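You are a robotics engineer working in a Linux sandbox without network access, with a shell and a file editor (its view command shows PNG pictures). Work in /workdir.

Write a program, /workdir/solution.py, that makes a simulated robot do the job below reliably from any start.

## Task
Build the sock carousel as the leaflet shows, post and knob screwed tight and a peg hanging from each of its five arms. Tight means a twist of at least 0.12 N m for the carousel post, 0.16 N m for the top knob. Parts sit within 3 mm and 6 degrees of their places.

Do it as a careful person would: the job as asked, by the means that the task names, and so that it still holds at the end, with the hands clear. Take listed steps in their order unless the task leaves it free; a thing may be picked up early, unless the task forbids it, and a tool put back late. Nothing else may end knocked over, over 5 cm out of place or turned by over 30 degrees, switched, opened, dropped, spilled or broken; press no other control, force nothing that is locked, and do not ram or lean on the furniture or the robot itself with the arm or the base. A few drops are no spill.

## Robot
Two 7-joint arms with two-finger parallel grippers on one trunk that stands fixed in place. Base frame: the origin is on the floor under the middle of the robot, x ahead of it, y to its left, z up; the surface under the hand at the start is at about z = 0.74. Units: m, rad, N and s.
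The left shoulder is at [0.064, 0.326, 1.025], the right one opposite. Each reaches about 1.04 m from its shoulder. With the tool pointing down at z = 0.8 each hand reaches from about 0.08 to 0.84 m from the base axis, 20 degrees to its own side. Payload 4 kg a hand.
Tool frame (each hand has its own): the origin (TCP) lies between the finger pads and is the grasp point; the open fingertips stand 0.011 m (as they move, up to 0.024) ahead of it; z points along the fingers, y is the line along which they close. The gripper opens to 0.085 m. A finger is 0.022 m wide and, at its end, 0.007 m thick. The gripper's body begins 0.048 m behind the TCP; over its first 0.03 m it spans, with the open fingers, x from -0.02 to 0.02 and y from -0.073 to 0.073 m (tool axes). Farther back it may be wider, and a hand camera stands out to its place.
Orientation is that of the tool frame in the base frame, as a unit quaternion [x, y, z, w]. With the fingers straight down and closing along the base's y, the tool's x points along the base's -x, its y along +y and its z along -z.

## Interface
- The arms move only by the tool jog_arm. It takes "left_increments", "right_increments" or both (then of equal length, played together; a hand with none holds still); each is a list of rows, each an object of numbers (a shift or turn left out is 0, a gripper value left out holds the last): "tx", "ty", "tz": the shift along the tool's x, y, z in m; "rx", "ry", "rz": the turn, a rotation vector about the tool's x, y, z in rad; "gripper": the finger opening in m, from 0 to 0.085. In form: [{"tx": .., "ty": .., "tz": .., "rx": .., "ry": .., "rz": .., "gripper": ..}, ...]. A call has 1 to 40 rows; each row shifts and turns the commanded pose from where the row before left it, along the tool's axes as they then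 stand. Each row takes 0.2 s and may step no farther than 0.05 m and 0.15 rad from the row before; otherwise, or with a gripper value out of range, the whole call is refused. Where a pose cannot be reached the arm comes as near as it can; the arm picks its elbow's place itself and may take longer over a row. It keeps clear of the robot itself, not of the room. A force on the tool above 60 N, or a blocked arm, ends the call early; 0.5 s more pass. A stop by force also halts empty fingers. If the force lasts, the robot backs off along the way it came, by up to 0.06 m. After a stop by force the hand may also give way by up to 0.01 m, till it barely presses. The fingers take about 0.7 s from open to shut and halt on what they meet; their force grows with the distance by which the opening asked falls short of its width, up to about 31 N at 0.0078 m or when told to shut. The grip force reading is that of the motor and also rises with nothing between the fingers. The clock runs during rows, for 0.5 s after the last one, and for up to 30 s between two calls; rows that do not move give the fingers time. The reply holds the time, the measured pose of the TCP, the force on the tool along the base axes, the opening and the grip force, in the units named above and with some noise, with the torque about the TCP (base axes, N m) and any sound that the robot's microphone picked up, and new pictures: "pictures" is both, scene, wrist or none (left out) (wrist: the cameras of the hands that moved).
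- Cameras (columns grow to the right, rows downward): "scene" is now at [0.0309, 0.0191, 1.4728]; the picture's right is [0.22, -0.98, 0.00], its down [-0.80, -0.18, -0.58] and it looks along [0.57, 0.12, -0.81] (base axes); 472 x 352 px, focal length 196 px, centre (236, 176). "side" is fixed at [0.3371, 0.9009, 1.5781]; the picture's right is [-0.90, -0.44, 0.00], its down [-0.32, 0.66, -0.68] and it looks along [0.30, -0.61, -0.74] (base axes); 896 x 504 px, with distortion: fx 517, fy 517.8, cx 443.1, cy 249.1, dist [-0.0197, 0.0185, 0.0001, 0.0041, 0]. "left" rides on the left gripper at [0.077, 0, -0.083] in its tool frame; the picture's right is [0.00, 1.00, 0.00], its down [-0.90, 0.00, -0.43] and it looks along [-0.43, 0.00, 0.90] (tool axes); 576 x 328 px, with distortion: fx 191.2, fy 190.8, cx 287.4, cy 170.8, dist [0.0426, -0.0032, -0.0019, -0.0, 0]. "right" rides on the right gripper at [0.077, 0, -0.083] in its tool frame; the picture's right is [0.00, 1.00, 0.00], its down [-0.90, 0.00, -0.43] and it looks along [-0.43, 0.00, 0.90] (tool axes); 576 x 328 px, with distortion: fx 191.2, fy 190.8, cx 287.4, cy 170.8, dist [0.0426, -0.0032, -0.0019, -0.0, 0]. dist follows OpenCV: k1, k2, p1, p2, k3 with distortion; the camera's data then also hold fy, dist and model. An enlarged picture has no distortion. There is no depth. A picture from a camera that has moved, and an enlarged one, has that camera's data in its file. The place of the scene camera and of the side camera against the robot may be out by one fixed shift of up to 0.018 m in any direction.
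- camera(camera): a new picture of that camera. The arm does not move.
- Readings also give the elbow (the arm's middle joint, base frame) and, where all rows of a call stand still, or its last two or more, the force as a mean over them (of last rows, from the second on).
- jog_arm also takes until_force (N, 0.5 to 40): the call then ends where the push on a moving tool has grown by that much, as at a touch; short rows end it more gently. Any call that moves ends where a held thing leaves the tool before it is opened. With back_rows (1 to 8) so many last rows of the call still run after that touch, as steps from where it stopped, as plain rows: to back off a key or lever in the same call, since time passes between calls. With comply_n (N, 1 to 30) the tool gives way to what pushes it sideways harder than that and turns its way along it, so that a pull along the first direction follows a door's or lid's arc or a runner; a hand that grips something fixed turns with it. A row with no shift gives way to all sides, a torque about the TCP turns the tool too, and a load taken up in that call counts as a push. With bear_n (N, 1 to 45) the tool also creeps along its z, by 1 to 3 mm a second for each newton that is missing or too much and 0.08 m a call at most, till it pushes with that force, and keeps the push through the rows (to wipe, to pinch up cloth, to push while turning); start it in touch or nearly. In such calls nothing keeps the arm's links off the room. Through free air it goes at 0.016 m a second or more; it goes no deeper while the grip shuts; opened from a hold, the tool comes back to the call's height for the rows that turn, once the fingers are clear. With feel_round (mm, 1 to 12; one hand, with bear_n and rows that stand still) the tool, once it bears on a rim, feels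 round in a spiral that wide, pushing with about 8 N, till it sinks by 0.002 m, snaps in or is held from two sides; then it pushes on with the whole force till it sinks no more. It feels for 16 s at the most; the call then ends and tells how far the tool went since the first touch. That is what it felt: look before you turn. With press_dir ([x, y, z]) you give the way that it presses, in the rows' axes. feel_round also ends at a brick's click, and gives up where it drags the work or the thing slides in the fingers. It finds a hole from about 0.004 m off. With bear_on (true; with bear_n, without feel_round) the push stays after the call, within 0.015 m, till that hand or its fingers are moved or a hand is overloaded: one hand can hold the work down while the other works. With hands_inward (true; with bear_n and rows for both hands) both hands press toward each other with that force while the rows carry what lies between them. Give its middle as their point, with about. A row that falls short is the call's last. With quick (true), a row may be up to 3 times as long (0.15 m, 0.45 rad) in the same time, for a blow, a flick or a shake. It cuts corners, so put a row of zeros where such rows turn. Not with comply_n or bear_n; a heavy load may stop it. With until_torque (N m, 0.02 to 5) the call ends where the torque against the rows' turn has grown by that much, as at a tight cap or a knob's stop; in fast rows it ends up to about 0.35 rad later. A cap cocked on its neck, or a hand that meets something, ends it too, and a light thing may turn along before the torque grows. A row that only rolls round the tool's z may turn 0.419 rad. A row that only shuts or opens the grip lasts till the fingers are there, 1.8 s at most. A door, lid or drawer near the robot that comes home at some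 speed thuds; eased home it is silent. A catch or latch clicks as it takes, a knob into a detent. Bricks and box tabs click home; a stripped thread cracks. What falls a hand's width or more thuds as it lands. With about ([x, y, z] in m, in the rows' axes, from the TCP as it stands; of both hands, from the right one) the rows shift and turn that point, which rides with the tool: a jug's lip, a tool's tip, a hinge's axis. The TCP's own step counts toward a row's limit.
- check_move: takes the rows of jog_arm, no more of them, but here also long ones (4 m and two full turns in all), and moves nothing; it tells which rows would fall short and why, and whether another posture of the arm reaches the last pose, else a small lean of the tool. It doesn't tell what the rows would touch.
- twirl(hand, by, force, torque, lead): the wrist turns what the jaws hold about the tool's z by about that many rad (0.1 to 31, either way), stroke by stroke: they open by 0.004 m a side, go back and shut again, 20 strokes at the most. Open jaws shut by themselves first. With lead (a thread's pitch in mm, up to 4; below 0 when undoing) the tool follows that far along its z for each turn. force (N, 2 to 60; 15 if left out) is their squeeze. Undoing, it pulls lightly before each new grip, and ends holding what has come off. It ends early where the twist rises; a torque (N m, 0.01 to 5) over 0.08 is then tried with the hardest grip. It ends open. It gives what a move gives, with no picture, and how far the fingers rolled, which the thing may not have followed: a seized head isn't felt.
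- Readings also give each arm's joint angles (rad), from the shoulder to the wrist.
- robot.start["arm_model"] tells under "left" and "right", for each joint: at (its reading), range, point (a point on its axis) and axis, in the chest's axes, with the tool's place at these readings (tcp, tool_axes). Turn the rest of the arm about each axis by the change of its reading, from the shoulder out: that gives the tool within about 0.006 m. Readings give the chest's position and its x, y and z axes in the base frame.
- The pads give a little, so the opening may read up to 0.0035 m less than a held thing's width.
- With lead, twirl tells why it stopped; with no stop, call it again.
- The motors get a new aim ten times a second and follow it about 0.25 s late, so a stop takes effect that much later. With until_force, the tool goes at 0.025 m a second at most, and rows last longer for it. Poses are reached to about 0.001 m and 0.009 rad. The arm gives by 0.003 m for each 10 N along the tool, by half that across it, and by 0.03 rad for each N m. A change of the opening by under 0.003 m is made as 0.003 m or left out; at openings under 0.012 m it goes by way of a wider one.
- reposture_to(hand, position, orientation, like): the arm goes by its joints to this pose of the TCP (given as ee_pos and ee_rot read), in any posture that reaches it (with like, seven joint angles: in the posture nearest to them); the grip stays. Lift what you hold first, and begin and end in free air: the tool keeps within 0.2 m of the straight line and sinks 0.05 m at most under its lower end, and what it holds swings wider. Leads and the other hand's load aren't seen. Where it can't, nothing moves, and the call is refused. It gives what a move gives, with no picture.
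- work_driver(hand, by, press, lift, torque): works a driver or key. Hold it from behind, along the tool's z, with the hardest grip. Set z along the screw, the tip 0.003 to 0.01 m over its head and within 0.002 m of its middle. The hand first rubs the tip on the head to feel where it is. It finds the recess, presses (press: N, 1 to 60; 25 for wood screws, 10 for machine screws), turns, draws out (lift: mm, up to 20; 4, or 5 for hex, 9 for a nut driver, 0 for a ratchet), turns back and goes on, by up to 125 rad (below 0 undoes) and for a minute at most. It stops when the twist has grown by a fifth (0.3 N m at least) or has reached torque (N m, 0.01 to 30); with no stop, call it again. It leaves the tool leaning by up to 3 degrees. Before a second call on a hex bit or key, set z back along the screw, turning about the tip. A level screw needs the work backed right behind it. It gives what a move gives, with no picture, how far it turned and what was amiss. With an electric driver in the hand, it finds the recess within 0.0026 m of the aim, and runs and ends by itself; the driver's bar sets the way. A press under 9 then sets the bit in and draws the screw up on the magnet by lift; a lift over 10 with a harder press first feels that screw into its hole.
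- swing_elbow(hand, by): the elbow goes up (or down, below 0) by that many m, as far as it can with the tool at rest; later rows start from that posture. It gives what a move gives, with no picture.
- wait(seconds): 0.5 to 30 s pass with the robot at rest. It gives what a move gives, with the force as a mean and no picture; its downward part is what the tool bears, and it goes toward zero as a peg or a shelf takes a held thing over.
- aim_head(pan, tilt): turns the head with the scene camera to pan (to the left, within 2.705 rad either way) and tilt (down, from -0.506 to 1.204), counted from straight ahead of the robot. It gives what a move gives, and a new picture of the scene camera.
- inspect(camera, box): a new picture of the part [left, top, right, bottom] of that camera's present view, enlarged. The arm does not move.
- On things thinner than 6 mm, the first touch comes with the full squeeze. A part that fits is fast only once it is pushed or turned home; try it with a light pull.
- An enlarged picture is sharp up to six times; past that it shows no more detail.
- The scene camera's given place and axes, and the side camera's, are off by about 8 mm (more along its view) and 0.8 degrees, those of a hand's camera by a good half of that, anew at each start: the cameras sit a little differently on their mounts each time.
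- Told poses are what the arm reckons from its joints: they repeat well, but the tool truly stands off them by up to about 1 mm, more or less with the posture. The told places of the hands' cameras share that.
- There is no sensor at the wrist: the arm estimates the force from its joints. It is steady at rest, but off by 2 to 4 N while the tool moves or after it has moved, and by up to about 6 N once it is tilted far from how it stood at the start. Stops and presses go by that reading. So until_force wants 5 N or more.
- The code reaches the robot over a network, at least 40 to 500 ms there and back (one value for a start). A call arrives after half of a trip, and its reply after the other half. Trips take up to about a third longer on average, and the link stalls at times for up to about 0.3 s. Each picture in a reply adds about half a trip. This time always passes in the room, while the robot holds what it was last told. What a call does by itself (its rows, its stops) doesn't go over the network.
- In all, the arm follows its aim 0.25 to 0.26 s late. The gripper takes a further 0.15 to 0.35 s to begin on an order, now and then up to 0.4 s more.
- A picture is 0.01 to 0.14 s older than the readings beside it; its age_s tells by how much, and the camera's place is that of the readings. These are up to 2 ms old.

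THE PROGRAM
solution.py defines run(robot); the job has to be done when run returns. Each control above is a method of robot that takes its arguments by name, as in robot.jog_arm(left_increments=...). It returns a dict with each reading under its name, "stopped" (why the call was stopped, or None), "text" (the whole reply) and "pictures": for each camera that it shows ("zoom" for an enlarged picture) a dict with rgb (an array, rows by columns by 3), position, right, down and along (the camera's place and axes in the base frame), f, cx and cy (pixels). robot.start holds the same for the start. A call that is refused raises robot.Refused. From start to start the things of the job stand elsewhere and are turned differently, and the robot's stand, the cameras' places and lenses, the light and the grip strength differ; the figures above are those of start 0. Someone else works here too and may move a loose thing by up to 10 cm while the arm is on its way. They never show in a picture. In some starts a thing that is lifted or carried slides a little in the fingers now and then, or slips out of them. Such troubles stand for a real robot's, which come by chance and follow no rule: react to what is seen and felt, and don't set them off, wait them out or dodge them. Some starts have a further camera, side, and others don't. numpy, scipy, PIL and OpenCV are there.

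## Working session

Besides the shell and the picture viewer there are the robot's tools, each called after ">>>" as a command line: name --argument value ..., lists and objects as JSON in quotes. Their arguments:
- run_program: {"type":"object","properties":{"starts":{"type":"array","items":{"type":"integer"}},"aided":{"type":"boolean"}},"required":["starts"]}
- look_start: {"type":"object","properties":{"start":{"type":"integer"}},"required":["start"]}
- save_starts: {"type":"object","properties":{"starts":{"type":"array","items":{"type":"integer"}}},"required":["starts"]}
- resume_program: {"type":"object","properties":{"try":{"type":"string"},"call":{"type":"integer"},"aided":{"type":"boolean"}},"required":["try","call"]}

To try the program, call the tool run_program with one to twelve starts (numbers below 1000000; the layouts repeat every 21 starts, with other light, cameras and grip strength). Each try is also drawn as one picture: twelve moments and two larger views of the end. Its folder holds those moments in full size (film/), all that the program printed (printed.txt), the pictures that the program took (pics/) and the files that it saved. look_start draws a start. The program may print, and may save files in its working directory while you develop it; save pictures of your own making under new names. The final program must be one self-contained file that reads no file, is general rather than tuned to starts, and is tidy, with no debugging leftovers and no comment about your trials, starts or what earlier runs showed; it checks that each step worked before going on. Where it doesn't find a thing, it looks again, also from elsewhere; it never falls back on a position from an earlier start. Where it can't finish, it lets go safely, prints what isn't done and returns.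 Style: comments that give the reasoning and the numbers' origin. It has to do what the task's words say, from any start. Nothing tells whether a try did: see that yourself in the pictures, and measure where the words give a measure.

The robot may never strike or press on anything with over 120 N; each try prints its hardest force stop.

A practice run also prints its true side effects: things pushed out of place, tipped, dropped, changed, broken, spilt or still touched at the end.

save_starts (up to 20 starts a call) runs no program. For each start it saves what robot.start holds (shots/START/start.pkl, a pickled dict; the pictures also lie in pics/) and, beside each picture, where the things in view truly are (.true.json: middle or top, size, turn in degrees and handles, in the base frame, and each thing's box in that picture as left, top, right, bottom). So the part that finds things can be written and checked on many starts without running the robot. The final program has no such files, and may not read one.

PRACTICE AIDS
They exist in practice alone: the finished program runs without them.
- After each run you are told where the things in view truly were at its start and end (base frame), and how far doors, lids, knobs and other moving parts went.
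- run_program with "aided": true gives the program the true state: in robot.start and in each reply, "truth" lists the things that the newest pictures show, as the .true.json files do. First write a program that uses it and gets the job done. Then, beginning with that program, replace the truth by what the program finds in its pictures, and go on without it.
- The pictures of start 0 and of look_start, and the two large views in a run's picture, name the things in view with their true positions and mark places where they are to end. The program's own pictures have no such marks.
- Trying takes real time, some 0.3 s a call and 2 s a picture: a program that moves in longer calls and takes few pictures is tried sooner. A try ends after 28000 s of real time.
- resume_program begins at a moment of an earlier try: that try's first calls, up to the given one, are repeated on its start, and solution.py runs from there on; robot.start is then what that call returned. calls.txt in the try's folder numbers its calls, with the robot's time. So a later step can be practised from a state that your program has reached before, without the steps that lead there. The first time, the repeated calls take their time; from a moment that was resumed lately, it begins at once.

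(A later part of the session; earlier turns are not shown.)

>>> run_program --starts '[124,125,126,127,128,129,130,131,132,133,134,135]'

```text
start 124: the program ran to its end; ended at 1461 s after 480 calls; force stops 0; side effects: none; picture: runs/032_start124/film.png
truly, at the start (base frame, m): iron foot middle [0.61, 0.11, 0.761], turned -90.0 degrees; carousel hub middle [0.571, 0.285, 0.752], turned 91.0 degrees; carousel arm middle [0.428, 0.354, 0.747], turned 124.0 degrees; hanging peg middle [0.85, -0.012, 0.749], turned -57.0 degrees; carousel arm middle [0.617, 0.392, 0.759], turned 90.0 degrees; hanging peg middle [0.435, 0.013, 0.749], turned 23.0 degrees; carousel arm middle [0.704, 0.279, 0.747], turned -156.0 degrees; hanging peg middle [0.434, 0.109, 0.749], turned 54.0 degrees; carousel arm middle [0.561, 0.496, 0.747], turned 179.0 degrees; hanging peg middle [0.578, -0.064, 0.749], turned 9.0 degrees; carousel arm middle [0.74, 0.392, 0.759], turned 90.0 degrees; hanging peg middle [0.492, -0.115, 0.749], turned -70.0 degrees; locking disc middle [0.524, -0.289, 0.745], turned 135.0 degrees; carousel post middle [0.763, 0.181, 0.755], turned -64.0 degrees; top knob middle [0.489, 0.198, 0.752], turned 109.0 degrees; arm rest middle [0.658, 0.38, 0.751], turned -90.0 degrees
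truly, at the end (base frame, m): iron foot middle [0.61, 0.11, 0.761], turned -90.0 degrees; carousel hub middle [0.61, 0.111, 0.906], turned 72.0 degrees; carousel arm middle [0.553, 0.069, 0.915], turned -144.0 degrees; hanging peg middle [0.645, -0.001, 0.908], turned -163.0 degrees; carousel arm middle [0.68, 0.11, 0.915], turned -1.0 degrees; hanging peg middle [0.518, 0.178, 0.908], turned -155.0 degrees; carousel arm middle [0.631, 0.044, 0.915], turned -73.0 degrees; hanging peg middle [0.646, 0.221, 0.908], turned 39.0 degrees; carousel arm middle [0.632, 0.177, 0.915], turned 71.0 degrees; hanging peg middle [0.725, 0.108, 0.909], turned 176.0 degrees; carousel arm middle [0.553, 0.152, 0.915], turned 143.0 degrees; hanging peg middle [0.517, 0.043, 0.908], turned -23.0 degrees; locking disc middle [0.609, 0.11, 0.935], turned -171.0 degrees; carousel post middle [0.61, 0.11, 0.86], turned 57.0 degrees; top knob middle [0.61, 0.11, 0.952], turned -29.0 degrees; arm rest middle [0.659, 0.38, 0.751], turned -90.0 degrees
Setback: the fingers did not get round the arm.
Setback: the arm has slipped.
The carousel is built.

start 125: the program ran to its end; ended at 1845 s after 434 calls; force stops 0; side effects: sd post on the floor; picture: runs/032_start125/film.png
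truly, at the start (base frame, m): iron foot middle [0.533, -0.045, 0.761], turned -23.0 degrees; carousel hub middle [0.498, 0.134, 0.752], turned 58.0 degrees; carousel arm middle [0.377, 0.124, 0.747], turned 150.0 degrees; hanging peg middle [0.647, -0.405, 0.749], turned 15.0 degrees; carousel arm middle [0.644, 0.277, 0.759], turned 68.0 degrees; hanging peg middle [0.806, -0.301, 0.749], turned 55.0 degrees; carousel arm middle [0.682, 0.261, 0.759], turned 68.0 degrees; hanging peg middle [0.495, -0.285, 0.749], turned -53.0 degrees; carousel arm middle [0.755, 0.151, 0.747], turned -175.0 degrees; hanging peg middle [0.555, -0.204, 0.749], turned 123.0 degrees; carousel arm middle [0.721, -0.05, 0.747], turned -93.0 degrees; hanging peg middle [0.746, -0.405, 0.749], turned -91.0 degrees; locking disc middle [0.792, -0.012, 0.745], turned 103.0 degrees; carousel post middle [0.461, -0.2, 0.755], turned -158.0 degrees; top knob middle [0.706, 0.085, 0.752], turned 106.0 degrees; peg rack middle [0.65, -0.305, 0.771], turned -90.0 degrees
truly, at the end (base frame, m): iron foot middle [0.533, -0.045, 0.761], turned -23.0 degrees; carousel hub middle [0.498, 0.134, 0.752], turned 58.0 degrees; carousel arm middle [0.377, 0.124, 0.747], turned 150.0 degrees; hanging peg middle [0.647, -0.405, 0.749], turned 15.0 degrees; carousel arm middle [0.644, 0.277, 0.759], turned 68.0 degrees; hanging peg middle [0.806, -0.301, 0.749], turned 55.0 degrees; carousel arm middle [0.682, 0.261, 0.759], turned 68.0 degrees; hanging peg middle [0.495, -0.285, 0.749], turned -53.0 degrees; carousel arm middle [0.755, 0.151, 0.747], turned -175.0 degrees; hanging peg middle [0.421, 0.241, 0.749], turned 0.0 degrees; carousel arm middle [0.721, -0.05, 0.747], turned -93.0 degrees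; hanging peg middle [0.746, -0.405, 0.749], turned -91.0 degrees; locking disc middle [0.792, -0.012, 0.745], turned 103.0 degrees; carousel post middle [-0.196, -0.498, 0.015], turned 61.0 degrees; top knob middle [0.706, 0.085, 0.752], turned 106.0 degrees; peg rack middle [0.65, -0.305, 0.771], turned -90.0 degrees
Setback: the post has slipped.
Setback: no post can be taken as it lies.
Setback: no post can be taken as it lies.
Setback: no loose post is to be found.
Setback: no loose post is to be found.
Setback: no post can be taken as it lies.
Giving up.
Not mounted: post, hub, arm, arm, arm, arm, arm, disc, knob, peg, peg, peg, peg, peg.

start 126: the program ran to its end; ended at 1332 s after 430 calls; force stops 0; side effects: none; picture: runs/032_start126/film.png
truly, at the start (base frame, m): iron foot middle [0.731, 0.127, 0.761], turned 175.0 degrees; carousel hub middle [0.514, 0.289, 0.752], turned 153.0 degrees; carousel arm middle [0.54, 0.028, 0.747], turned -69.0 degrees; hanging peg middle [0.606, -0.048, 0.749], turned -1.0 degrees; carousel arm middle [0.579, 0.443, 0.759], turned 78.0 degrees; hanging peg middle [0.623, -0.286, 0.749], turned -151.0 degrees; carousel arm middle [0.346, 0.133, 0.747], turned -97.0 degrees; hanging peg middle [0.417, -0.207, 0.749], turned -158.0 degrees; carousel arm middle [0.438, 0.526, 0.747], turned 79.0 degrees; hanging peg middle [0.801, -0.059, 0.749], turned -50.0 degrees; carousel arm middle [0.482, 0.181, 0.747], turned 174.0 degrees; hanging peg middle [0.431, 0.01, 0.749], turned -117.0 degrees; locking disc middle [0.43, -0.109, 0.745], turned -2.0 degrees; carousel post middle [0.759, -0.229, 0.755], turned 18.0 degrees; top knob middle [0.317, 0.343, 0.752], turned 46.0 degrees; peg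 rack middle [0.6, -0.155, 0.771], turned -90.0 degrees
truly, at the end (base frame, m): iron foot middle [0.686, 0.14, 0.761], turned 177.0 degrees; carousel hub middle [0.686, 0.14, 0.906], turned 145.0 degrees; carousel arm middle [0.634, 0.094, 0.915], turned -138.0 degrees; hanging peg middle [0.718, 0.249, 0.908], turned 73.0 degrees; carousel arm middle [0.756, 0.142, 0.915], turned 2.0 degrees; hanging peg middle [0.588, 0.199, 0.908], turned -179.0 degrees; carousel arm middle [0.706, 0.207, 0.915], turned 73.0 degrees; hanging peg middle [0.8, 0.143, 0.909], turned 119.0 degrees; carousel arm middle [0.713, 0.075, 0.915], turned -67.0 degrees; hanging peg middle [0.6, 0.062, 0.909], turned -169.0 degrees; carousel arm middle [0.627, 0.177, 0.915], turned 149.0 degrees; hanging peg middle [0.731, 0.033, 0.908], turned 179.0 degrees; locking disc middle [0.686, 0.14, 0.935], turned -18.0 degrees; carousel post middle [0.686, 0.14, 0.86], turned 161.0 degrees; top knob middle [0.686, 0.14, 0.952], turned -21.0 degrees; arm rest middle [0.616, 0.423, 0.751], turned -102.0 degrees
The carousel is built.

start 127: the program ran to its end; ended at 1523 s after 438 calls; force stops 0; side effects: none; picture: runs/032_start127/film.png
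truly, at the start (base frame, m): iron foot middle [0.608, 0.046, 0.761], turned -91.0 degrees; carousel hub middle [0.661, 0.234, 0.752], turned 50.0 degrees; carousel arm middle [0.72, 0.02, 0.757], turned -92.0 degrees; hanging peg middle [0.372, -0.157, 0.749], turned 19.0 degrees; carousel arm middle [0.481, 0.468, 0.747], turned 144.0 degrees; hanging peg middle [0.496, -0.196, 0.749], turned -2.0 degrees; carousel arm middle [0.477, 0.21, 0.747], turned -167.0 degrees; hanging peg middle [0.591, -0.267, 0.749], turned -17.0 degrees; carousel arm middle [0.78, 0.276, 0.747], turned 93.0 degrees; hanging peg middle [0.746, -0.297, 0.749], turned -70.0 degrees; carousel arm middle [0.823, 0.061, 0.747], turned -160.0 degrees; hanging peg middle [0.388, 0.011, 0.749], turned 148.0 degrees; locking disc middle [0.569, -0.085, 0.745], turned 14.0 degrees; carousel post middle [0.785, -0.018, 0.755], turned -108.0 degrees; top knob middle [0.758, 0.145, 0.752], turned 4.0 degrees; peg rack middle [0.65, -0.205, 0.771], turned -90.0 degrees
truly, at the end (base frame, m): iron foot middle [0.608, 0.046, 0.761], turned -91.0 degrees; carousel hub middle [0.607, 0.046, 0.906], turned 64.0 degrees; carousel arm middle [0.638, 0.109, 0.915], turned 64.0 degrees; hanging peg middle [0.525, 0.127, 0.908], turned 107.0 degrees; carousel arm middle [0.619, -0.023, 0.915], turned -80.0 degrees; hanging peg middle [0.656, 0.151, 0.909], turned 64.0 degrees; carousel arm middle [0.546, 0.013, 0.915], turned -151.0 degrees; hanging peg middle [0.721, 0.026, 0.908], turned 174.0 degrees; carousel arm middle [0.676, 0.035, 0.915], turned -9.0 degrees; hanging peg middle [0.506, -0.009, 0.908], turned -153.0 degrees; carousel arm middle [0.556, 0.095, 0.915], turned 136.0 degrees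; hanging peg middle [0.626, -0.068, 0.909], turned 98.0 degrees; locking disc middle [0.608, 0.046, 0.935], turned 68.0 degrees; carousel post middle [0.608, 0.046, 0.86], turned -118.0 degrees; top knob middle [0.608, 0.046, 0.952], turned -86.0 degrees; arm rest middle [0.64, 0.333, 0.751], turned -90.0 degrees
The carousel is built.

start 128: the program ran to its end; ended at 1506 s after 479 calls; force stops 0; side effects: none; picture: runs/032_start128/film.png
truly, at the start (base frame, m): iron foot middle [0.511, 0.019, 0.761], turned 92.0 degrees; carousel hub middle [0.546, -0.125, 0.752], turned 118.0 degrees; carousel arm middle [0.588, 0.189, 0.747], turned 33.0 degrees; hanging peg middle [0.665, -0.07, 0.749], turned 133.0 degrees; carousel arm middle [0.736, 0.106, 0.747], turned -89.0 degrees; hanging peg middle [0.774, -0.189, 0.749], turned 117.0 degrees; carousel arm middle [0.411, 0.161, 0.747], turned -144.0 degrees; hanging peg middle [0.807, -0.03, 0.749], turned -154.0 degrees; carousel arm middle [0.628, 0.353, 0.759], turned 102.0 degrees; hanging peg middle [0.485, -0.338, 0.749], turned -110.0 degrees; carousel arm middle [0.668, 0.361, 0.759], turned 102.0 degrees; hanging peg middle [0.382, -0.261, 0.749], turned -167.0 degrees; locking disc middle [0.34, -0.057, 0.745], turned -7.0 degrees; carousel post middle [0.64, 0.021, 0.755], turned -107.0 degrees; top knob middle [0.712, 0.233, 0.752], turned -179.0 degrees; peg rack middle [0.6, -0.255, 0.771], turned -90.0 degrees
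truly, at the end (base frame, m): iron foot middle [0.511, 0.019, 0.761], turned 92.0 degrees; carousel hub middle [0.51, 0.019, 0.906], turned -79.0 degrees; carousel arm middle [0.46, 0.067, 0.915], turned 137.0 degrees; hanging peg middle [0.624, 0.007, 0.909], turned -8.0 degrees; carousel arm middle [0.58, 0.011, 0.915], turned -7.0 degrees; hanging peg middle [0.427, 0.097, 0.908], turned -159.0 degrees; carousel arm middle [0.45, -0.015, 0.915], turned -150.0 degrees; hanging peg middle [0.412, -0.036, 0.908], turned -26.0 degrees; carousel arm middle [0.525, -0.049, 0.915], turned -78.0 degrees; hanging peg middle [0.558, 0.124, 0.908], turned 64.0 degrees; carousel arm middle [0.54, 0.083, 0.915], turned 65.0 degrees; hanging peg middle [0.532, -0.094, 0.908], turned 100.0 degrees; locking disc middle [0.511, 0.019, 0.935], turned 65.0 degrees; carousel post middle [0.511, 0.019, 0.86], turned 157.0 degrees; top knob middle [0.511, 0.019, 0.952], turned -131.0 degrees; arm rest middle [0.591, 0.332, 0.751], turned -78.0 degrees
Setback: the fingers did not get round the post.
The carousel is built.

start 129: the program ran to its end; ended at 1310 s after 397 calls; force stops 0; side effects: none; picture: runs/032_start129/film.png
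truly, at the start (base frame, m): iron foot middle [0.509, 0.063, 0.761], turned -173.0 degrees; carousel hub middle [0.345, 0.248, 0.752], turned 116.0 degrees; carousel arm middle [0.514, 0.384, 0.759], turned 85.0 degrees; hanging peg middle [0.873, -0.084, 0.749], turned 161.0 degrees; carousel arm middle [0.555, 0.38, 0.759], turned 85.0 degrees; hanging peg middle [0.36, -0.073, 0.749], turned -120.0 degrees; carousel arm middle [0.399, 0.403, 0.747], turned -137.0 degrees; hanging peg middle [0.49, -0.273, 0.749], turned 27.0 degrees; carousel arm middle [0.637, 0.373, 0.759], turned 85.0 degrees; hanging peg middle [0.463, -0.115, 0.749], turned -82.0 degrees; carousel arm middle [0.781, 0.007, 0.747], turned -71.0 degrees; hanging peg middle [0.804, -0.094, 0.749], turned -89.0 degrees; locking disc middle [0.701, -0.315, 0.745], turned -115.0 degrees; carousel post middle [0.701, 0.122, 0.755], turned -100.0 degrees; top knob middle [0.635, 0.257, 0.752], turned 7.0 degrees; peg rack middle [0.6, -0.205, 0.771], turned -90.0 degrees
truly, at the end (base frame, m): iron foot middle [0.509, 0.063, 0.761], turned -173.0 degrees; carousel hub middle [0.509, 0.063, 0.906], turned 7.0 degrees; carousel arm middle [0.578, 0.071, 0.915], turned 7.0 degrees; hanging peg middle [0.528, 0.177, 0.908], turned 70.0 degrees; carousel arm middle [0.447, 0.097, 0.915], turned 151.0 degrees; hanging peg middle [0.558, -0.043, 0.909], turned -180.0 degrees; carousel arm middle [0.522, 0.131, 0.915], turned 80.0 degrees; hanging peg middle [0.426, -0.017, 0.908], turned -174.0 degrees; carousel arm middle [0.458, 0.015, 0.915], turned -137.0 degrees; hanging peg middle [0.623, 0.078, 0.908], turned 6.0 degrees; carousel arm middle [0.538, -0.001, 0.915], turned -65.0 degrees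; hanging peg middle [0.408, 0.117, 0.909], turned -29.0 degrees; locking disc middle [0.508, 0.063, 0.935], turned -69.0 degrees; carousel post middle [0.509, 0.063, 0.86], turned -48.0 degrees; top knob middle [0.509, 0.063, 0.952], turned -95.0 degrees; arm rest middle [0.595, 0.365, 0.751], turned -95.0 degrees
Setback: the post has slipped.
Setback: the arm looks different from every side.
The carousel is built.

start 130: the program ran to its end; ended at 1350 s after 421 calls; force stops 0; side effects: none; picture: runs/032_start130/film.png
truly, at the start (base frame, m): iron foot middle [0.66, 0.11, 0.761], turned -90.0 degrees; carousel hub middle [0.806, 0.272, 0.752], turned 67.0 degrees; carousel arm middle [0.425, 0.178, 0.747], turned -92.0 degrees; hanging peg middle [0.665, -0.278, 0.749], turned 145.0 degrees; carousel arm middle [0.793, 0.15, 0.747], turned 61.0 degrees; hanging peg middle [0.505, 0.12, 0.749], turned 61.0 degrees; carousel arm middle [0.69, 0.395, 0.759], turned 90.0 degrees; hanging peg middle [0.763, -0.272, 0.749], turned -7.0 degrees; carousel arm middle [0.635, 0.277, 0.747], turned -151.0 degrees; hanging peg middle [0.513, -0.055, 0.749], turned 117.0 degrees; carousel arm middle [0.511, 0.376, 0.747], turned 78.0 degrees; hanging peg middle [0.634, -0.069, 0.749], turned -63.0 degrees; locking disc middle [0.429, 0.029, 0.745], turned 22.0 degrees; carousel post middle [0.854, 0.119, 0.755], turned -87.0 degrees; top knob middle [0.746, 0.473, 0.752], turned -124.0 degrees; arm rest middle [0.69, 0.383, 0.751], turned -90.0 degrees
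truly, at the end (base frame, m): iron foot middle [0.66, 0.11, 0.761], turned -90.0 degrees; carousel hub middle [0.66, 0.11, 0.906], turned -1.0 degrees; carousel arm middle [0.679, 0.042, 0.915], turned -74.0 degrees; hanging peg middle [0.691, -0.003, 0.908], turned 170.0 degrees; carousel arm middle [0.729, 0.107, 0.915], turned -2.0 degrees; hanging peg middle [0.7, 0.217, 0.909], turned 39.0 degrees; carousel arm middle [0.603, 0.07, 0.915], turned -145.0 degrees; hanging peg middle [0.565, 0.178, 0.908], turned 84.0 degrees; carousel arm middle [0.683, 0.175, 0.915], turned 70.0 degrees; hanging peg middle [0.774, 0.104, 0.909], turned 150.0 degrees; carousel arm middle [0.603, 0.151, 0.915], turned 144.0 degrees; hanging peg middle [0.566, 0.043, 0.909], turned -173.0 degrees; locking disc middle [0.66, 0.11, 0.935], turned 41.0 degrees; carousel post middle [0.66, 0.11, 0.86], turned 91.0 degrees; top knob middle [0.66, 0.11, 0.952], turned -156.0 degrees; arm rest middle [0.69, 0.382, 0.751], turned -90.0 degrees
The carousel is built.

start 131: the program ran to its end; ended at 3520 s after 1176 calls; force stops 0; side effects: none; picture: runs/032_start131/film.png
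truly, at the start (base frame, m): iron foot middle [0.62, 0.006, 0.761], turned -177.0 degrees; carousel hub middle [0.586, 0.164, 0.752], turned -52.0 degrees; carousel arm middle [0.56, 0.37, 0.759], turned 67.0 degrees; hanging peg middle [0.472, -0.27, 0.749], turned -146.0 degrees; carousel arm middle [0.598, 0.354, 0.759], turned 67.0 degrees; hanging peg middle [0.809, -0.182, 0.749], turned 46.0 degrees; carousel arm middle [0.479, 0.054, 0.747], turned -111.0 degrees; hanging peg middle [0.369, -0.133, 0.749], turned 156.0 degrees; carousel arm middle [0.355, 0.208, 0.747], turned -109.0 degrees; hanging peg middle [0.587, -0.346, 0.749], turned 23.0 degrees; carousel arm middle [0.789, 0.087, 0.747], turned -128.0 degrees; hanging peg middle [0.831, -0.327, 0.749], turned -94.0 degrees; locking disc middle [0.478, -0.095, 0.745], turned -13.0 degrees; carousel post middle [0.595, -0.162, 0.755], turned -55.0 degrees; top knob middle [0.67, 0.224, 0.752], turned 14.0 degrees; peg rack middle [0.65, -0.255, 0.771], turned -90.0 degrees
truly, at the end (base frame, m): iron foot middle [0.62, 0.006, 0.761], turned -177.0 degrees; carousel hub middle [0.62, 0.006, 0.907], turned -39.0 degrees; carousel arm middle [0.55, 0.01, 0.909], turned 177.0 degrees; hanging peg middle [0.472, -0.27, 0.749], turned -146.0 degrees; carousel arm middle [0.601, 0.074, 0.913], turned 105.0 degrees; hanging peg middle [0.809, -0.182, 0.749], turned 46.0 degrees; carousel arm middle [0.594, -0.059, 0.912], turned -111.0 degrees; hanging peg middle [0.369, -0.133, 0.749], turned 156.0 degrees; carousel arm middle [0.673, -0.038, 0.917], turned -39.0 degrees; hanging peg middle [0.587, -0.346, 0.749], turned 23.0 degrees; carousel arm middle [0.53, 0.01, 0.918], turned 162.0 degrees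; hanging peg middle [0.831, -0.327, 0.749], turned -94.0 degrees; locking disc middle [0.478, -0.095, 0.745], turned -13.0 degrees; carousel post middle [0.62, 0.006, 0.86], turned -165.0 degrees; top knob middle [0.67, 0.224, 0.752], turned 14.0 degrees; arm rest middle [0.631, 0.327, 0.751], turned -113.0 degrees
Setback: the post has slipped.
Giving up.
Not mounted: arm, disc, knob, peg, peg, peg, peg, peg.

start 132: the program ran to its end; ended at 1529 s after 479 calls; force stops 0; side effects: none; picture: runs/032_start132/film.png
truly, at the start (base frame, m): iron foot middle [0.553, 0.145, 0.761], turned -93.0 degrees; carousel hub middle [0.344, 0.398, 0.752], turned -158.0 degrees; carousel arm middle [0.374, 0.257, 0.747], turned 61.0 degrees; hanging peg middle [0.546, -0.232, 0.749], turned -6.0 degrees; carousel arm middle [0.497, 0.309, 0.747], turned -36.0 degrees; hanging peg middle [0.44, -0.155, 0.749], turned 26.0 degrees; carousel arm middle [0.743, 0.274, 0.747], turned -61.0 degrees; hanging peg middle [0.435, -0.012, 0.749], turned -46.0 degrees; carousel arm middle [0.596, 0.312, 0.747], turned -108.0 degrees; hanging peg middle [0.702, -0.203, 0.749], turned 38.0 degrees; carousel arm middle [0.672, 0.445, 0.759], turned 90.0 degrees; hanging peg middle [0.871, 0.009, 0.749], turned -39.0 degrees; locking disc middle [0.391, 0.083, 0.745], turned 35.0 degrees; carousel post middle [0.705, 0.122, 0.755], turned -59.0 degrees; top knob middle [0.761, 0.489, 0.752], turned -19.0 degrees; peg rack middle [0.6, -0.105, 0.771], turned -90.0 degrees
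truly, at the end (base frame, m): iron foot middle [0.553, 0.146, 0.761], turned -93.0 degrees; carousel hub middle [0.553, 0.145, 0.906], turned -129.0 degrees; carousel arm middle [0.488, 0.171, 0.915], turned 159.0 degrees; hanging peg middle [0.445, 0.187, 0.908], turned -142.0 degrees; carousel arm middle [0.591, 0.086, 0.915], turned -57.0 degrees; hanging peg middle [0.615, 0.048, 0.908], turned -174.0 degrees; carousel arm middle [0.621, 0.162, 0.915], turned 13.0 degrees; hanging peg middle [0.56, 0.259, 0.909], turned 147.0 degrees; carousel arm middle [0.509, 0.091, 0.915], turned -129.0 degrees; hanging peg middle [0.665, 0.172, 0.908], turned 162.0 degrees; carousel arm middle [0.557, 0.215, 0.915], turned 87.0 degrees; hanging peg middle [0.479, 0.056, 0.909], turned 81.0 degrees; locking disc middle [0.553, 0.146, 0.935], turned 171.0 degrees; carousel post middle [0.553, 0.146, 0.86], turned -64.0 degrees; top knob middle [0.553, 0.146, 0.952], turned -26.0 degrees; arm rest middle [0.59, 0.432, 0.751], turned -90.0 degrees
Setback: the arm has slipped.
Setback: the arm has given way in the fingers.
Setback: the arm has slid too far in the fingers.
The carousel is built.

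start 133: the program ran to its end; ended at 1588 s after 509 calls; force stops 0; side effects: none; picture: runs/032_start133/film.png
truly, at the start (base frame, m): iron foot middle [0.653, -0.043, 0.761], turned -88.0 degrees; carousel hub middle [0.485, 0.031, 0.752], turned 117.0 degrees; carousel arm middle [0.464, 0.16, 0.747], turned 103.0 degrees; hanging peg middle [0.445, -0.076, 0.749], turned 10.0 degrees; carousel arm middle [0.623, 0.258, 0.759], turned 95.0 degrees; hanging peg middle [0.503, -0.303, 0.749], turned -172.0 degrees; carousel arm middle [0.663, 0.261, 0.759], turned 95.0 degrees; hanging peg middle [0.902, -0.326, 0.749], turned 6.0 degrees; carousel arm middle [0.815, 0.095, 0.747], turned -99.0 degrees; hanging peg middle [0.484, -0.189, 0.749], turned -117.0 degrees; carousel arm middle [0.579, 0.132, 0.747], turned -175.0 degrees; hanging peg middle [0.821, -0.002, 0.749], turned 1.0 degrees; locking disc middle [0.514, -0.086, 0.745], turned 52.0 degrees; carousel post middle [0.692, -0.424, 0.755], turned 162.0 degrees; top knob middle [0.75, 0.125, 0.752], turned 3.0 degrees; peg rack middle [0.7, -0.305, 0.771], turned -90.0 degrees
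truly, at the end (base frame, m): iron foot middle [0.65, -0.045, 0.761], turned -87.0 degrees; carousel hub middle [0.649, -0.044, 0.906], turned 101.0 degrees; carousel arm middle [0.619, -0.108, 0.915], turned -115.0 degrees; hanging peg middle [0.599, -0.148, 0.908], turned 33.0 degrees; carousel arm middle [0.701, -0.092, 0.915], turned -43.0 degrees; hanging peg middle [0.734, -0.123, 0.908], turned 17.0 degrees; carousel arm middle [0.635, 0.024, 0.915], turned 101.0 degrees; hanging peg middle [0.625, 0.068, 0.908], turned -69.0 degrees; carousel arm middle [0.711, -0.01, 0.915], turned 29.0 degrees; hanging peg middle [0.535, -0.028, 0.909], turned -6.0 degrees; carousel arm middle [0.58, -0.035, 0.915], turned 172.0 degrees; hanging peg middle [0.75, 0.011, 0.909], turned 98.0 degrees; locking disc middle [0.651, -0.044, 0.935], turned 160.0 degrees; carousel post middle [0.65, -0.045, 0.86], turned 155.0 degrees; top knob middle [0.65, -0.045, 0.952], turned 16.0 degrees; peg rack middle [0.7, -0.305, 0.771], turned -90.0 degrees
Setback: the fingers did not get round the disc.
Setback: the peg has slipped.
The carousel is built.

start 134: the program did not end by itself; ended at 364 s after 118 calls; force stops 0; side effects: none; picture: runs/032_start134/film.png
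truly, at the start (base frame, m): iron foot middle [0.668, 0.104, 0.761], turned -85.0 degrees; carousel hub middle [0.642, 0.266, 0.752], turned 58.0 degrees; carousel arm middle [0.505, 0.167, 0.747], turned -112.0 degrees; hanging peg middle [0.606, -0.031, 0.749], turned 5.0 degrees; carousel arm middle [0.655, 0.381, 0.759], turned 99.0 degrees; hanging peg middle [0.651, -0.285, 0.749], turned 128.0 degrees; carousel arm middle [0.682, 0.477, 0.747], turned -1.0 degrees; hanging peg middle [0.537, -0.173, 0.749], turned -29.0 degrees; carousel arm middle [0.846, 0.08, 0.747], turned -104.0 degrees; hanging peg middle [0.855, -0.159, 0.749], turned -174.0 degrees; carousel arm middle [0.433, 0.306, 0.747], turned 83.0 degrees; hanging peg middle [0.676, -0.041, 0.749], turned -25.0 degrees; locking disc middle [0.433, 0.008, 0.745], turned 45.0 degrees; carousel post middle [0.87, 0.212, 0.755], turned -24.0 degrees; top knob middle [0.546, -0.005, 0.752], turned -176.0 degrees; peg rack middle [0.7, -0.155, 0.771], turned -90.0 degrees
truly, at the end (base frame, m): iron foot middle [0.668, 0.104, 0.761], turned -85.0 degrees; carousel hub middle [0.642, 0.266, 0.752], turned 58.0 degrees; carousel arm middle [0.44, 0.141, 0.747], turned 120.0 degrees; hanging peg middle [0.606, -0.031, 0.749], turned 5.0 degrees; carousel arm middle [0.655, 0.381, 0.759], turned 99.0 degrees; hanging peg middle [0.651, -0.285, 0.749], turned 128.0 degrees; carousel arm middle [0.682, 0.477, 0.747], turned -1.0 degrees; hanging peg middle [0.537, -0.173, 0.749], turned -29.0 degrees; carousel arm middle [0.848, 0.079, 0.747], turned -106.0 degrees; hanging peg middle [0.855, -0.159, 0.749], turned -174.0 degrees; carousel arm middle [0.433, 0.306, 0.747], turned 83.0 degrees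; hanging peg middle [0.676, -0.041, 0.749], turned -25.0 degrees; locking disc middle [0.433, 0.008, 0.745], turned 45.0 degrees; carousel post middle [0.441, -0.119, 0.832], turned 94.0 degrees; top knob middle [0.546, -0.005, 0.752], turned -176.0 degrees; holder block middle [0.77, -0.04, 0.751], turned -90.0 degrees
Setback: the arm has slipped.

start 135: the program ran to its end; ended at 1392 s after 437 calls; force stops 0; side effects: none; picture: runs/032_start135/film.png
truly, at the start (base frame, m): iron foot middle [0.586, 0.164, 0.761], turned 170.0 degrees; carousel hub middle [0.366, 0.273, 0.752], turned -60.0 degrees; carousel arm middle [0.773, 0.388, 0.747], turned 97.0 degrees; hanging peg middle [0.446, -0.277, 0.749], turned -41.0 degrees; carousel arm middle [0.615, 0.435, 0.747], turned 6.0 degrees; hanging peg middle [0.462, -0.154, 0.749], turned -126.0 degrees; carousel arm middle [0.746, 0.064, 0.747], turned 91.0 degrees; hanging peg middle [0.854, -0.015, 0.749], turned 128.0 degrees; carousel arm middle [0.671, 0.336, 0.759], turned 94.0 degrees; hanging peg middle [0.482, -0.072, 0.749], turned -103.0 degrees; carousel arm middle [0.712, 0.338, 0.759], turned 94.0 degrees; hanging peg middle [0.798, -0.126, 0.749], turned 109.0 degrees; locking disc middle [0.422, 0.05, 0.745], turned 85.0 degrees; carousel post middle [0.705, -0.302, 0.755], turned 34.0 degrees; top knob middle [0.771, 0.249, 0.752], turned -155.0 degrees; arm rest middle [0.631, 0.321, 0.751], turned -86.0 degrees
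truly, at the end (base frame, m): iron foot middle [0.586, 0.164, 0.761], turned 170.0 degrees; carousel hub middle [0.586, 0.165, 0.906], turned 46.0 degrees; carousel arm middle [0.649, 0.135, 0.915], turned -25.0 degrees; hanging peg middle [0.69, 0.114, 0.909], turned -176.0 degrees; carousel arm middle [0.635, 0.214, 0.915], turned 45.0 degrees; hanging peg middle [0.472, 0.145, 0.908], turned -19.0 degrees; carousel arm middle [0.576, 0.096, 0.915], turned -99.0 degrees; hanging peg middle [0.665, 0.246, 0.908], turned 95.0 degrees; carousel arm middle [0.517, 0.153, 0.915], turned -170.0 degrees; hanging peg middle [0.567, 0.051, 0.908], turned 113.0 degrees; carousel arm middle [0.553, 0.226, 0.915], turned 119.0 degrees; hanging peg middle [0.531, 0.265, 0.908], turned 118.0 degrees; locking disc middle [0.585, 0.165, 0.935], turned -23.0 degrees; carousel post middle [0.586, 0.164, 0.86], turned -69.0 degrees; top knob middle [0.586, 0.164, 0.952], turned -56.0 degrees; arm rest middle [0.631, 0.321, 0.751], turned -86.0 degrees
Setback: the peg has slipped.
The carousel is built.
```

```bash
cd /workdir; cp solution.py solution_032.py; cp -r src src_032; ls runs/032_start134; cat runs/032_start134/printed.txt; tail -15 runs/032_start134/calls.txt; echo ----; cat runs/032_start125/printed.txt; echo ---; cat runs/032_start131/printed.txt; wc -l src/*
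```

```text
calls.txt
film
film.png
pics
printed.txt
solution.py
Setback: the arm has slipped.
103 322.7 s reposture_to
104 322.9 s inspect
105 324.5 s jog_arm
106 325.5 s reposture_to
107 327.2 s jog_arm
108 328.9 s jog_arm
109 331.0 s jog_arm
110 341.7 s reposture_to
111 343.4 s jog_arm
112 349.6 s reposture_to
113 349.8 s inspect
114 357.7 s reposture_to
115 359.1 s jog_arm
116 363.5 s reposture_to
117 363.6 s inspect
----
Setback: the post has slipped.
Setback: no post can be taken as it lies.
Setback: no post can be taken as it lies.
Setback: no loose post is to be found.
Setback: no loose post is to be found.
Setback: no post can be taken as it lies.
Giving up.
Not mounted: post, hub, arm, arm, arm, arm, arm, disc, knob, peg, peg, peg, peg, peg.
---
Setback: the post has slipped.
Giving up.
Not mounted: arm, disc, knob, peg, peg, peg, peg, peg.
    14 src/00_head.py
   200 src/10_geometry.py
   207 src/20_parts.py
   418 src/30_vision.py
   258 src/40_world.py
   204 src/50_arms.py
   439 src/60_planning.py
   118 src/70_looking.py
   206 src/80_handling.py
   221 src/90_job.py
  2285 total
```

```bash
cd /workdir; cat src/90_job*
```

```text
# ---------------------------------------------------------------- the job

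PITCH = 1.25 * MM  # both threads are M8
TIGHT = 0.3  # N m; about twice what is asked, and less than the 0.5 at which the fingers slip
ROLLS = (0, 1.3, -1.3)  # of the tool, for looks from three sides
PATIENCE = 2700  # s without a part mounted; the whole job takes about 1500


class Builder(Handler):
    setbacks = 0  # in a row
    last_gain = 0.0  # when the last part was mounted

    def seats(self, kind):
        """The free seats for a kind of part; a round one may go on any way round."""
        mounted = self.world.mounted

        def round_seats(host, x, z, depth, thread=0.0, drop=0.0):
            return [Seat(host, Pose([x, 0, z * MM], about_z(a)), depth * MM - drop, thread=thread * MM, drop=drop)
                    for a in np.arange(12) * np.pi / 6]

        if kind is POST:
            seats = round_seats(mounted(FOOT)[0], 0, 28.5, 13.5, 5)
        elif kind is ARM:
            seats = [Seat(mounted(HUB)[0], Pose(R=about_z(k * FIFTH)) @ Pose([SOCKET_RADIUS, 0, 25 * MM]), 18 * MM)
                     for k in range(5)]
        elif kind is PEG:
            seats = [seat for arm in mounted(ARM) for seat in round_seats(arm, EYE_RADIUS, 12, 56, drop=DROP)]
        else:
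            seats = round_seats(mounted(POST)[0], 0, *{HUB: (125, 59), DISC: (162, 22), KNOB: (172, 12, 7)}[kind])
        return [seat for seat in seats if all(seat.pose.gap(t.pose)[0] > 0.015 for t in mounted(kind))]

    def plan(self, kind):
        """The next move: a part straight to its seat, or into a handier lie, or a neighbour out of its way."""
        if not self.world.lying(kind):
            self.seek(kind)
        things, seats = self.world.lying(kind), self.seats(kind)
        if not things:
            raise Trouble(f"no loose {kind.name} is to be found")
        failing = []
        for moves in zip(*[self.planner.ways(thing, seats) for thing in things]):
            for move in sorted(filter(None, moves), key=lambda move: move.cost):
                # Rather a longer way than one that has already failed twice.
                pick = move.thing.pose @ move.grasp
                if self.planner.failures(move.hand, pick.p, pick.R) < 2:
                    return move
                failing.append(move)
        if failing:
            return failing[self.setbacks % len(failing)]
        for neighbour in self.parts_near(np.vstack([thing.skin for thing in things]), 0.06):
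            move = neighbour not in things and self.planner.aside(neighbour)
            if move:
                return move
        # From afar, one way of lying may pass for another, so it is first looked at more closely.
        thing = things[self.setbacks % len(things)]
        self.world.observe(self.look_at(thing.middle, thing.shape.radius + 0.04, 0.12, ROLLS[self.setbacks % 3]))
        if thing in self.world.loose:
            self.free_up(thing)
        raise Trouble(f"no {kind.name} can be taken as it lies")

    def parts_near(self, points, distance):
        """The loose parts within that distance of the points, the nearest first."""
        gaps = {t: t.distance(points).min() for t in self.world.loose if t.kind in ORDER}
        return sorted((t for t in gaps if gaps[t] < distance), key=gaps.get)

    def make_room(self):
        """Moves the parts that the growing carousel would shut in, and brings the foot within reach."""
        planner = self.planner
        for thing in self.parts_near(planner.finished().skin, 0.25):
            if thing.kind not in (POST, HUB) and thing in self.world.loose and not planner.stays_in_reach(thing):
                move = planner.aside(thing)
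                if move:
                    self.carry(move)
        if planner.upright_shift().any():
            self.drag_foot(planner.upright_shift())

    def drag_foot(self, shift):
        """The foot is too heavy to lift by its stud, but it slides."""
        foot = self.world.built[0]
        for thing in self.parts_near(foot.skin + shift, 5 * MM):
            move = self.planner.aside(thing)
            if not (move and self.carry(move)):
                raise Trouble(f"the {thing.kind.name} is in the foot's way")
        if self.unconfirmed([foot]):
            raise Trouble("the foot is not where it was")
        move = self.planner.best_move(foot, [Seat(None, foot.pose.shifted(shift))], [shift])
        if not move:
            raise Trouble("the foot is out of reach")
        hand, pose = move.hand, foot.pose @ move.grasp
        self.work_with(hand)
        self.travel(hand, backed(pose, LOOK_BACK), pose, pose.shifted(shift))
        if not self.pinch(hand, pose, move.width, move.opening):
            raise Trouble("the fingers did not get round the foot's stud")
        hand.jog(pose.shifted(shift), step=3 * MM, until_force=30)
        foot.pose = foot.pose.shifted((hand.pose.p - pose.p) * [1, 1, 0])
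        hand.settle(hand.pose)
        hand.set_fingers(move.opening)
        hand.jog(backed(hand.pose, LOOK_BACK))
        if self.unconfirmed([foot]) or self.planner.upright_shift().any():
            raise Trouble("the foot is not yet within reach")

    def screw(self, hand, seat, grasp):
        """Turns the part that stands on its thread until it is tight, and ends with the fingers open."""
        start, rolled = hand.held.pose @ grasp, 0.0
        # If the part has slid in the fingers, the hand is not on its axis.
        hand.load = None
        hand.set_fingers(hand.load_width + 10 * MM)
        hand.settle(start)
        # Slipping fingers roll on without the thread, so a few more calls of two turns are allowed than it takes.
        for _ in range(int(seat.thread / PITCH / 2) + 4):
            reply = hand.read(self.robot.twirl(hand=hand.name, by=4 * np.pi, force=20, torque=TIGHT, lead=PITCH / MM))
            rolled += reply["fingers rolled"]
            if reply["stopped"] and "twist" not in reply["stopped"]:
                break
            # A rub may stop one call; only a tight thread stops a new one at once.
            if reply["stopped"] and reply["fingers rolled"] < 0.5:
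                return rolled * PITCH / (2 * np.pi) > seat.thread / 2
            sunk = min(rolled * PITCH / (2 * np.pi), seat.thread)
            hand.settle(Pose(start.p - sunk * UP, hand.pose.R))
        return False

    def unconfirmed(self, parts):
        """Looks at mounted parts from above, from up to three sides; gives those not seen in their places."""
        for roll in ROLLS:
            if parts:
                middle = np.mean([t.middle for t in parts], axis=0)
                radius = max(np.linalg.norm(t.middle - middle) + t.shape.radius for t in parts) + 0.015
                view = self.look_at(middle, radius, 0.1 + radius, roll)
                parts = [t for t in parts if not self.world.confirm(view, t)]
        return parts

    def review(self, parts):
        """A part that is not seen in its place, and turns up on the table, has to be mounted again."""
        world = self.world
        for part in self.unconfirmed(parts):
            world.built.remove(part)
            world.doubted = [part]
            world.tumbled.add(part.kind)
            self.seek(part.kind, part.middle)
            world.doubted = []
            if world.missing(part.kind):
                print(f"The {part.kind.name} was felt to go home, but cannot be made out in the pictures.")
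                world.built.append(part)

    def relocate(self):
        """Looks at the whole carousel from above: the foot may have been moved, and the hub turned."""
        foot = self.world.built[0]
        view = self.look_at(foot.middle, 0.2, 0.35)
        if not self.world.confirm(view, foot):
            self.world.follow(foot, (self.world.find_foot([view]) or foot).pose)
        self.world.follow_spin(view)

    def mount(self, kind):
        if kind is POST:
            self.make_room()
        move = self.carry(self.plan(kind))
        if not (move and move.seat.host):
            return
        hand, seat = move.hand, move.seat
        self.insert(hand, seat)
        part = seat.filled(kind)
        self.world.built.append(part)
        self.last_gain = hand.clock
        if seat.thread and not self.screw(hand, seat, move.grasp):
            print(f"The {kind.name} may not be tight.")
        self.release(hand)
        if kind is KNOB:
            # As it tightens, it may take the hub round with it.
            self.relocate()
        # The knob fixes the arms, and after the last peg everything that shows is checked once more.
        self.review([part] + self.world.mounted(ARM) * (kind is KNOB) if self.to_do() else
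                    [t for t in self.world.built if t.kind in (ARM, KNOB, PEG)])

    def to_do(self):
        return [kind for k, kind in enumerate(ORDER) if len(self.world.mounted(kind)) <= ORDER[:k].count(kind)]

    def persist(self, step):
        """Takes a step; after a setback, frees the hands and tries it again."""
        for setbacks in range(6):
            self.setbacks = setbacks
            if max(hand.clock for hand in self.hands) > self.last_gain + PATIENCE:
                break
            try:
                for hand in self.hands:
                    if hand.load:
                        self.empty(hand)
                if setbacks and self.world.built:
                    self.relocate()
                return step()
            except Trouble as trouble:
                print(f"Setback: {trouble}.")
                if self.attempt:
                    self.planner.failed.append((self.attempt.hand, self.attempt.thing.pose @ self.attempt.grasp))
                    self.attempt = None
        raise Trouble("too many setbacks")

    def build(self):
        self.persist(self.get_bearings)
        # Besides the moves to the seats, a part may need two to turn it and one to free it.
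        for _ in range(4 * len(ORDER)):
            if self.to_do():
                self.persist(lambda: self.mount(self.to_do()[0]))

    def withdraw(self):
        for hand in self.hands:
            for step in [self.empty] * bool(hand.load) + [self.park]:
                try:
                    step(hand)
                except Trouble as trouble:
                    print(f"Setback: {trouble}.")


def run(robot):
    builder = Builder(robot)
    try:
        builder.build()
    except Trouble:
        print("Giving up.")
    builder.withdraw()
    left = builder.to_do()
    print(f"Not mounted: {', '.join(kind.name for kind in left)}." if left else "The carousel is built.")
```

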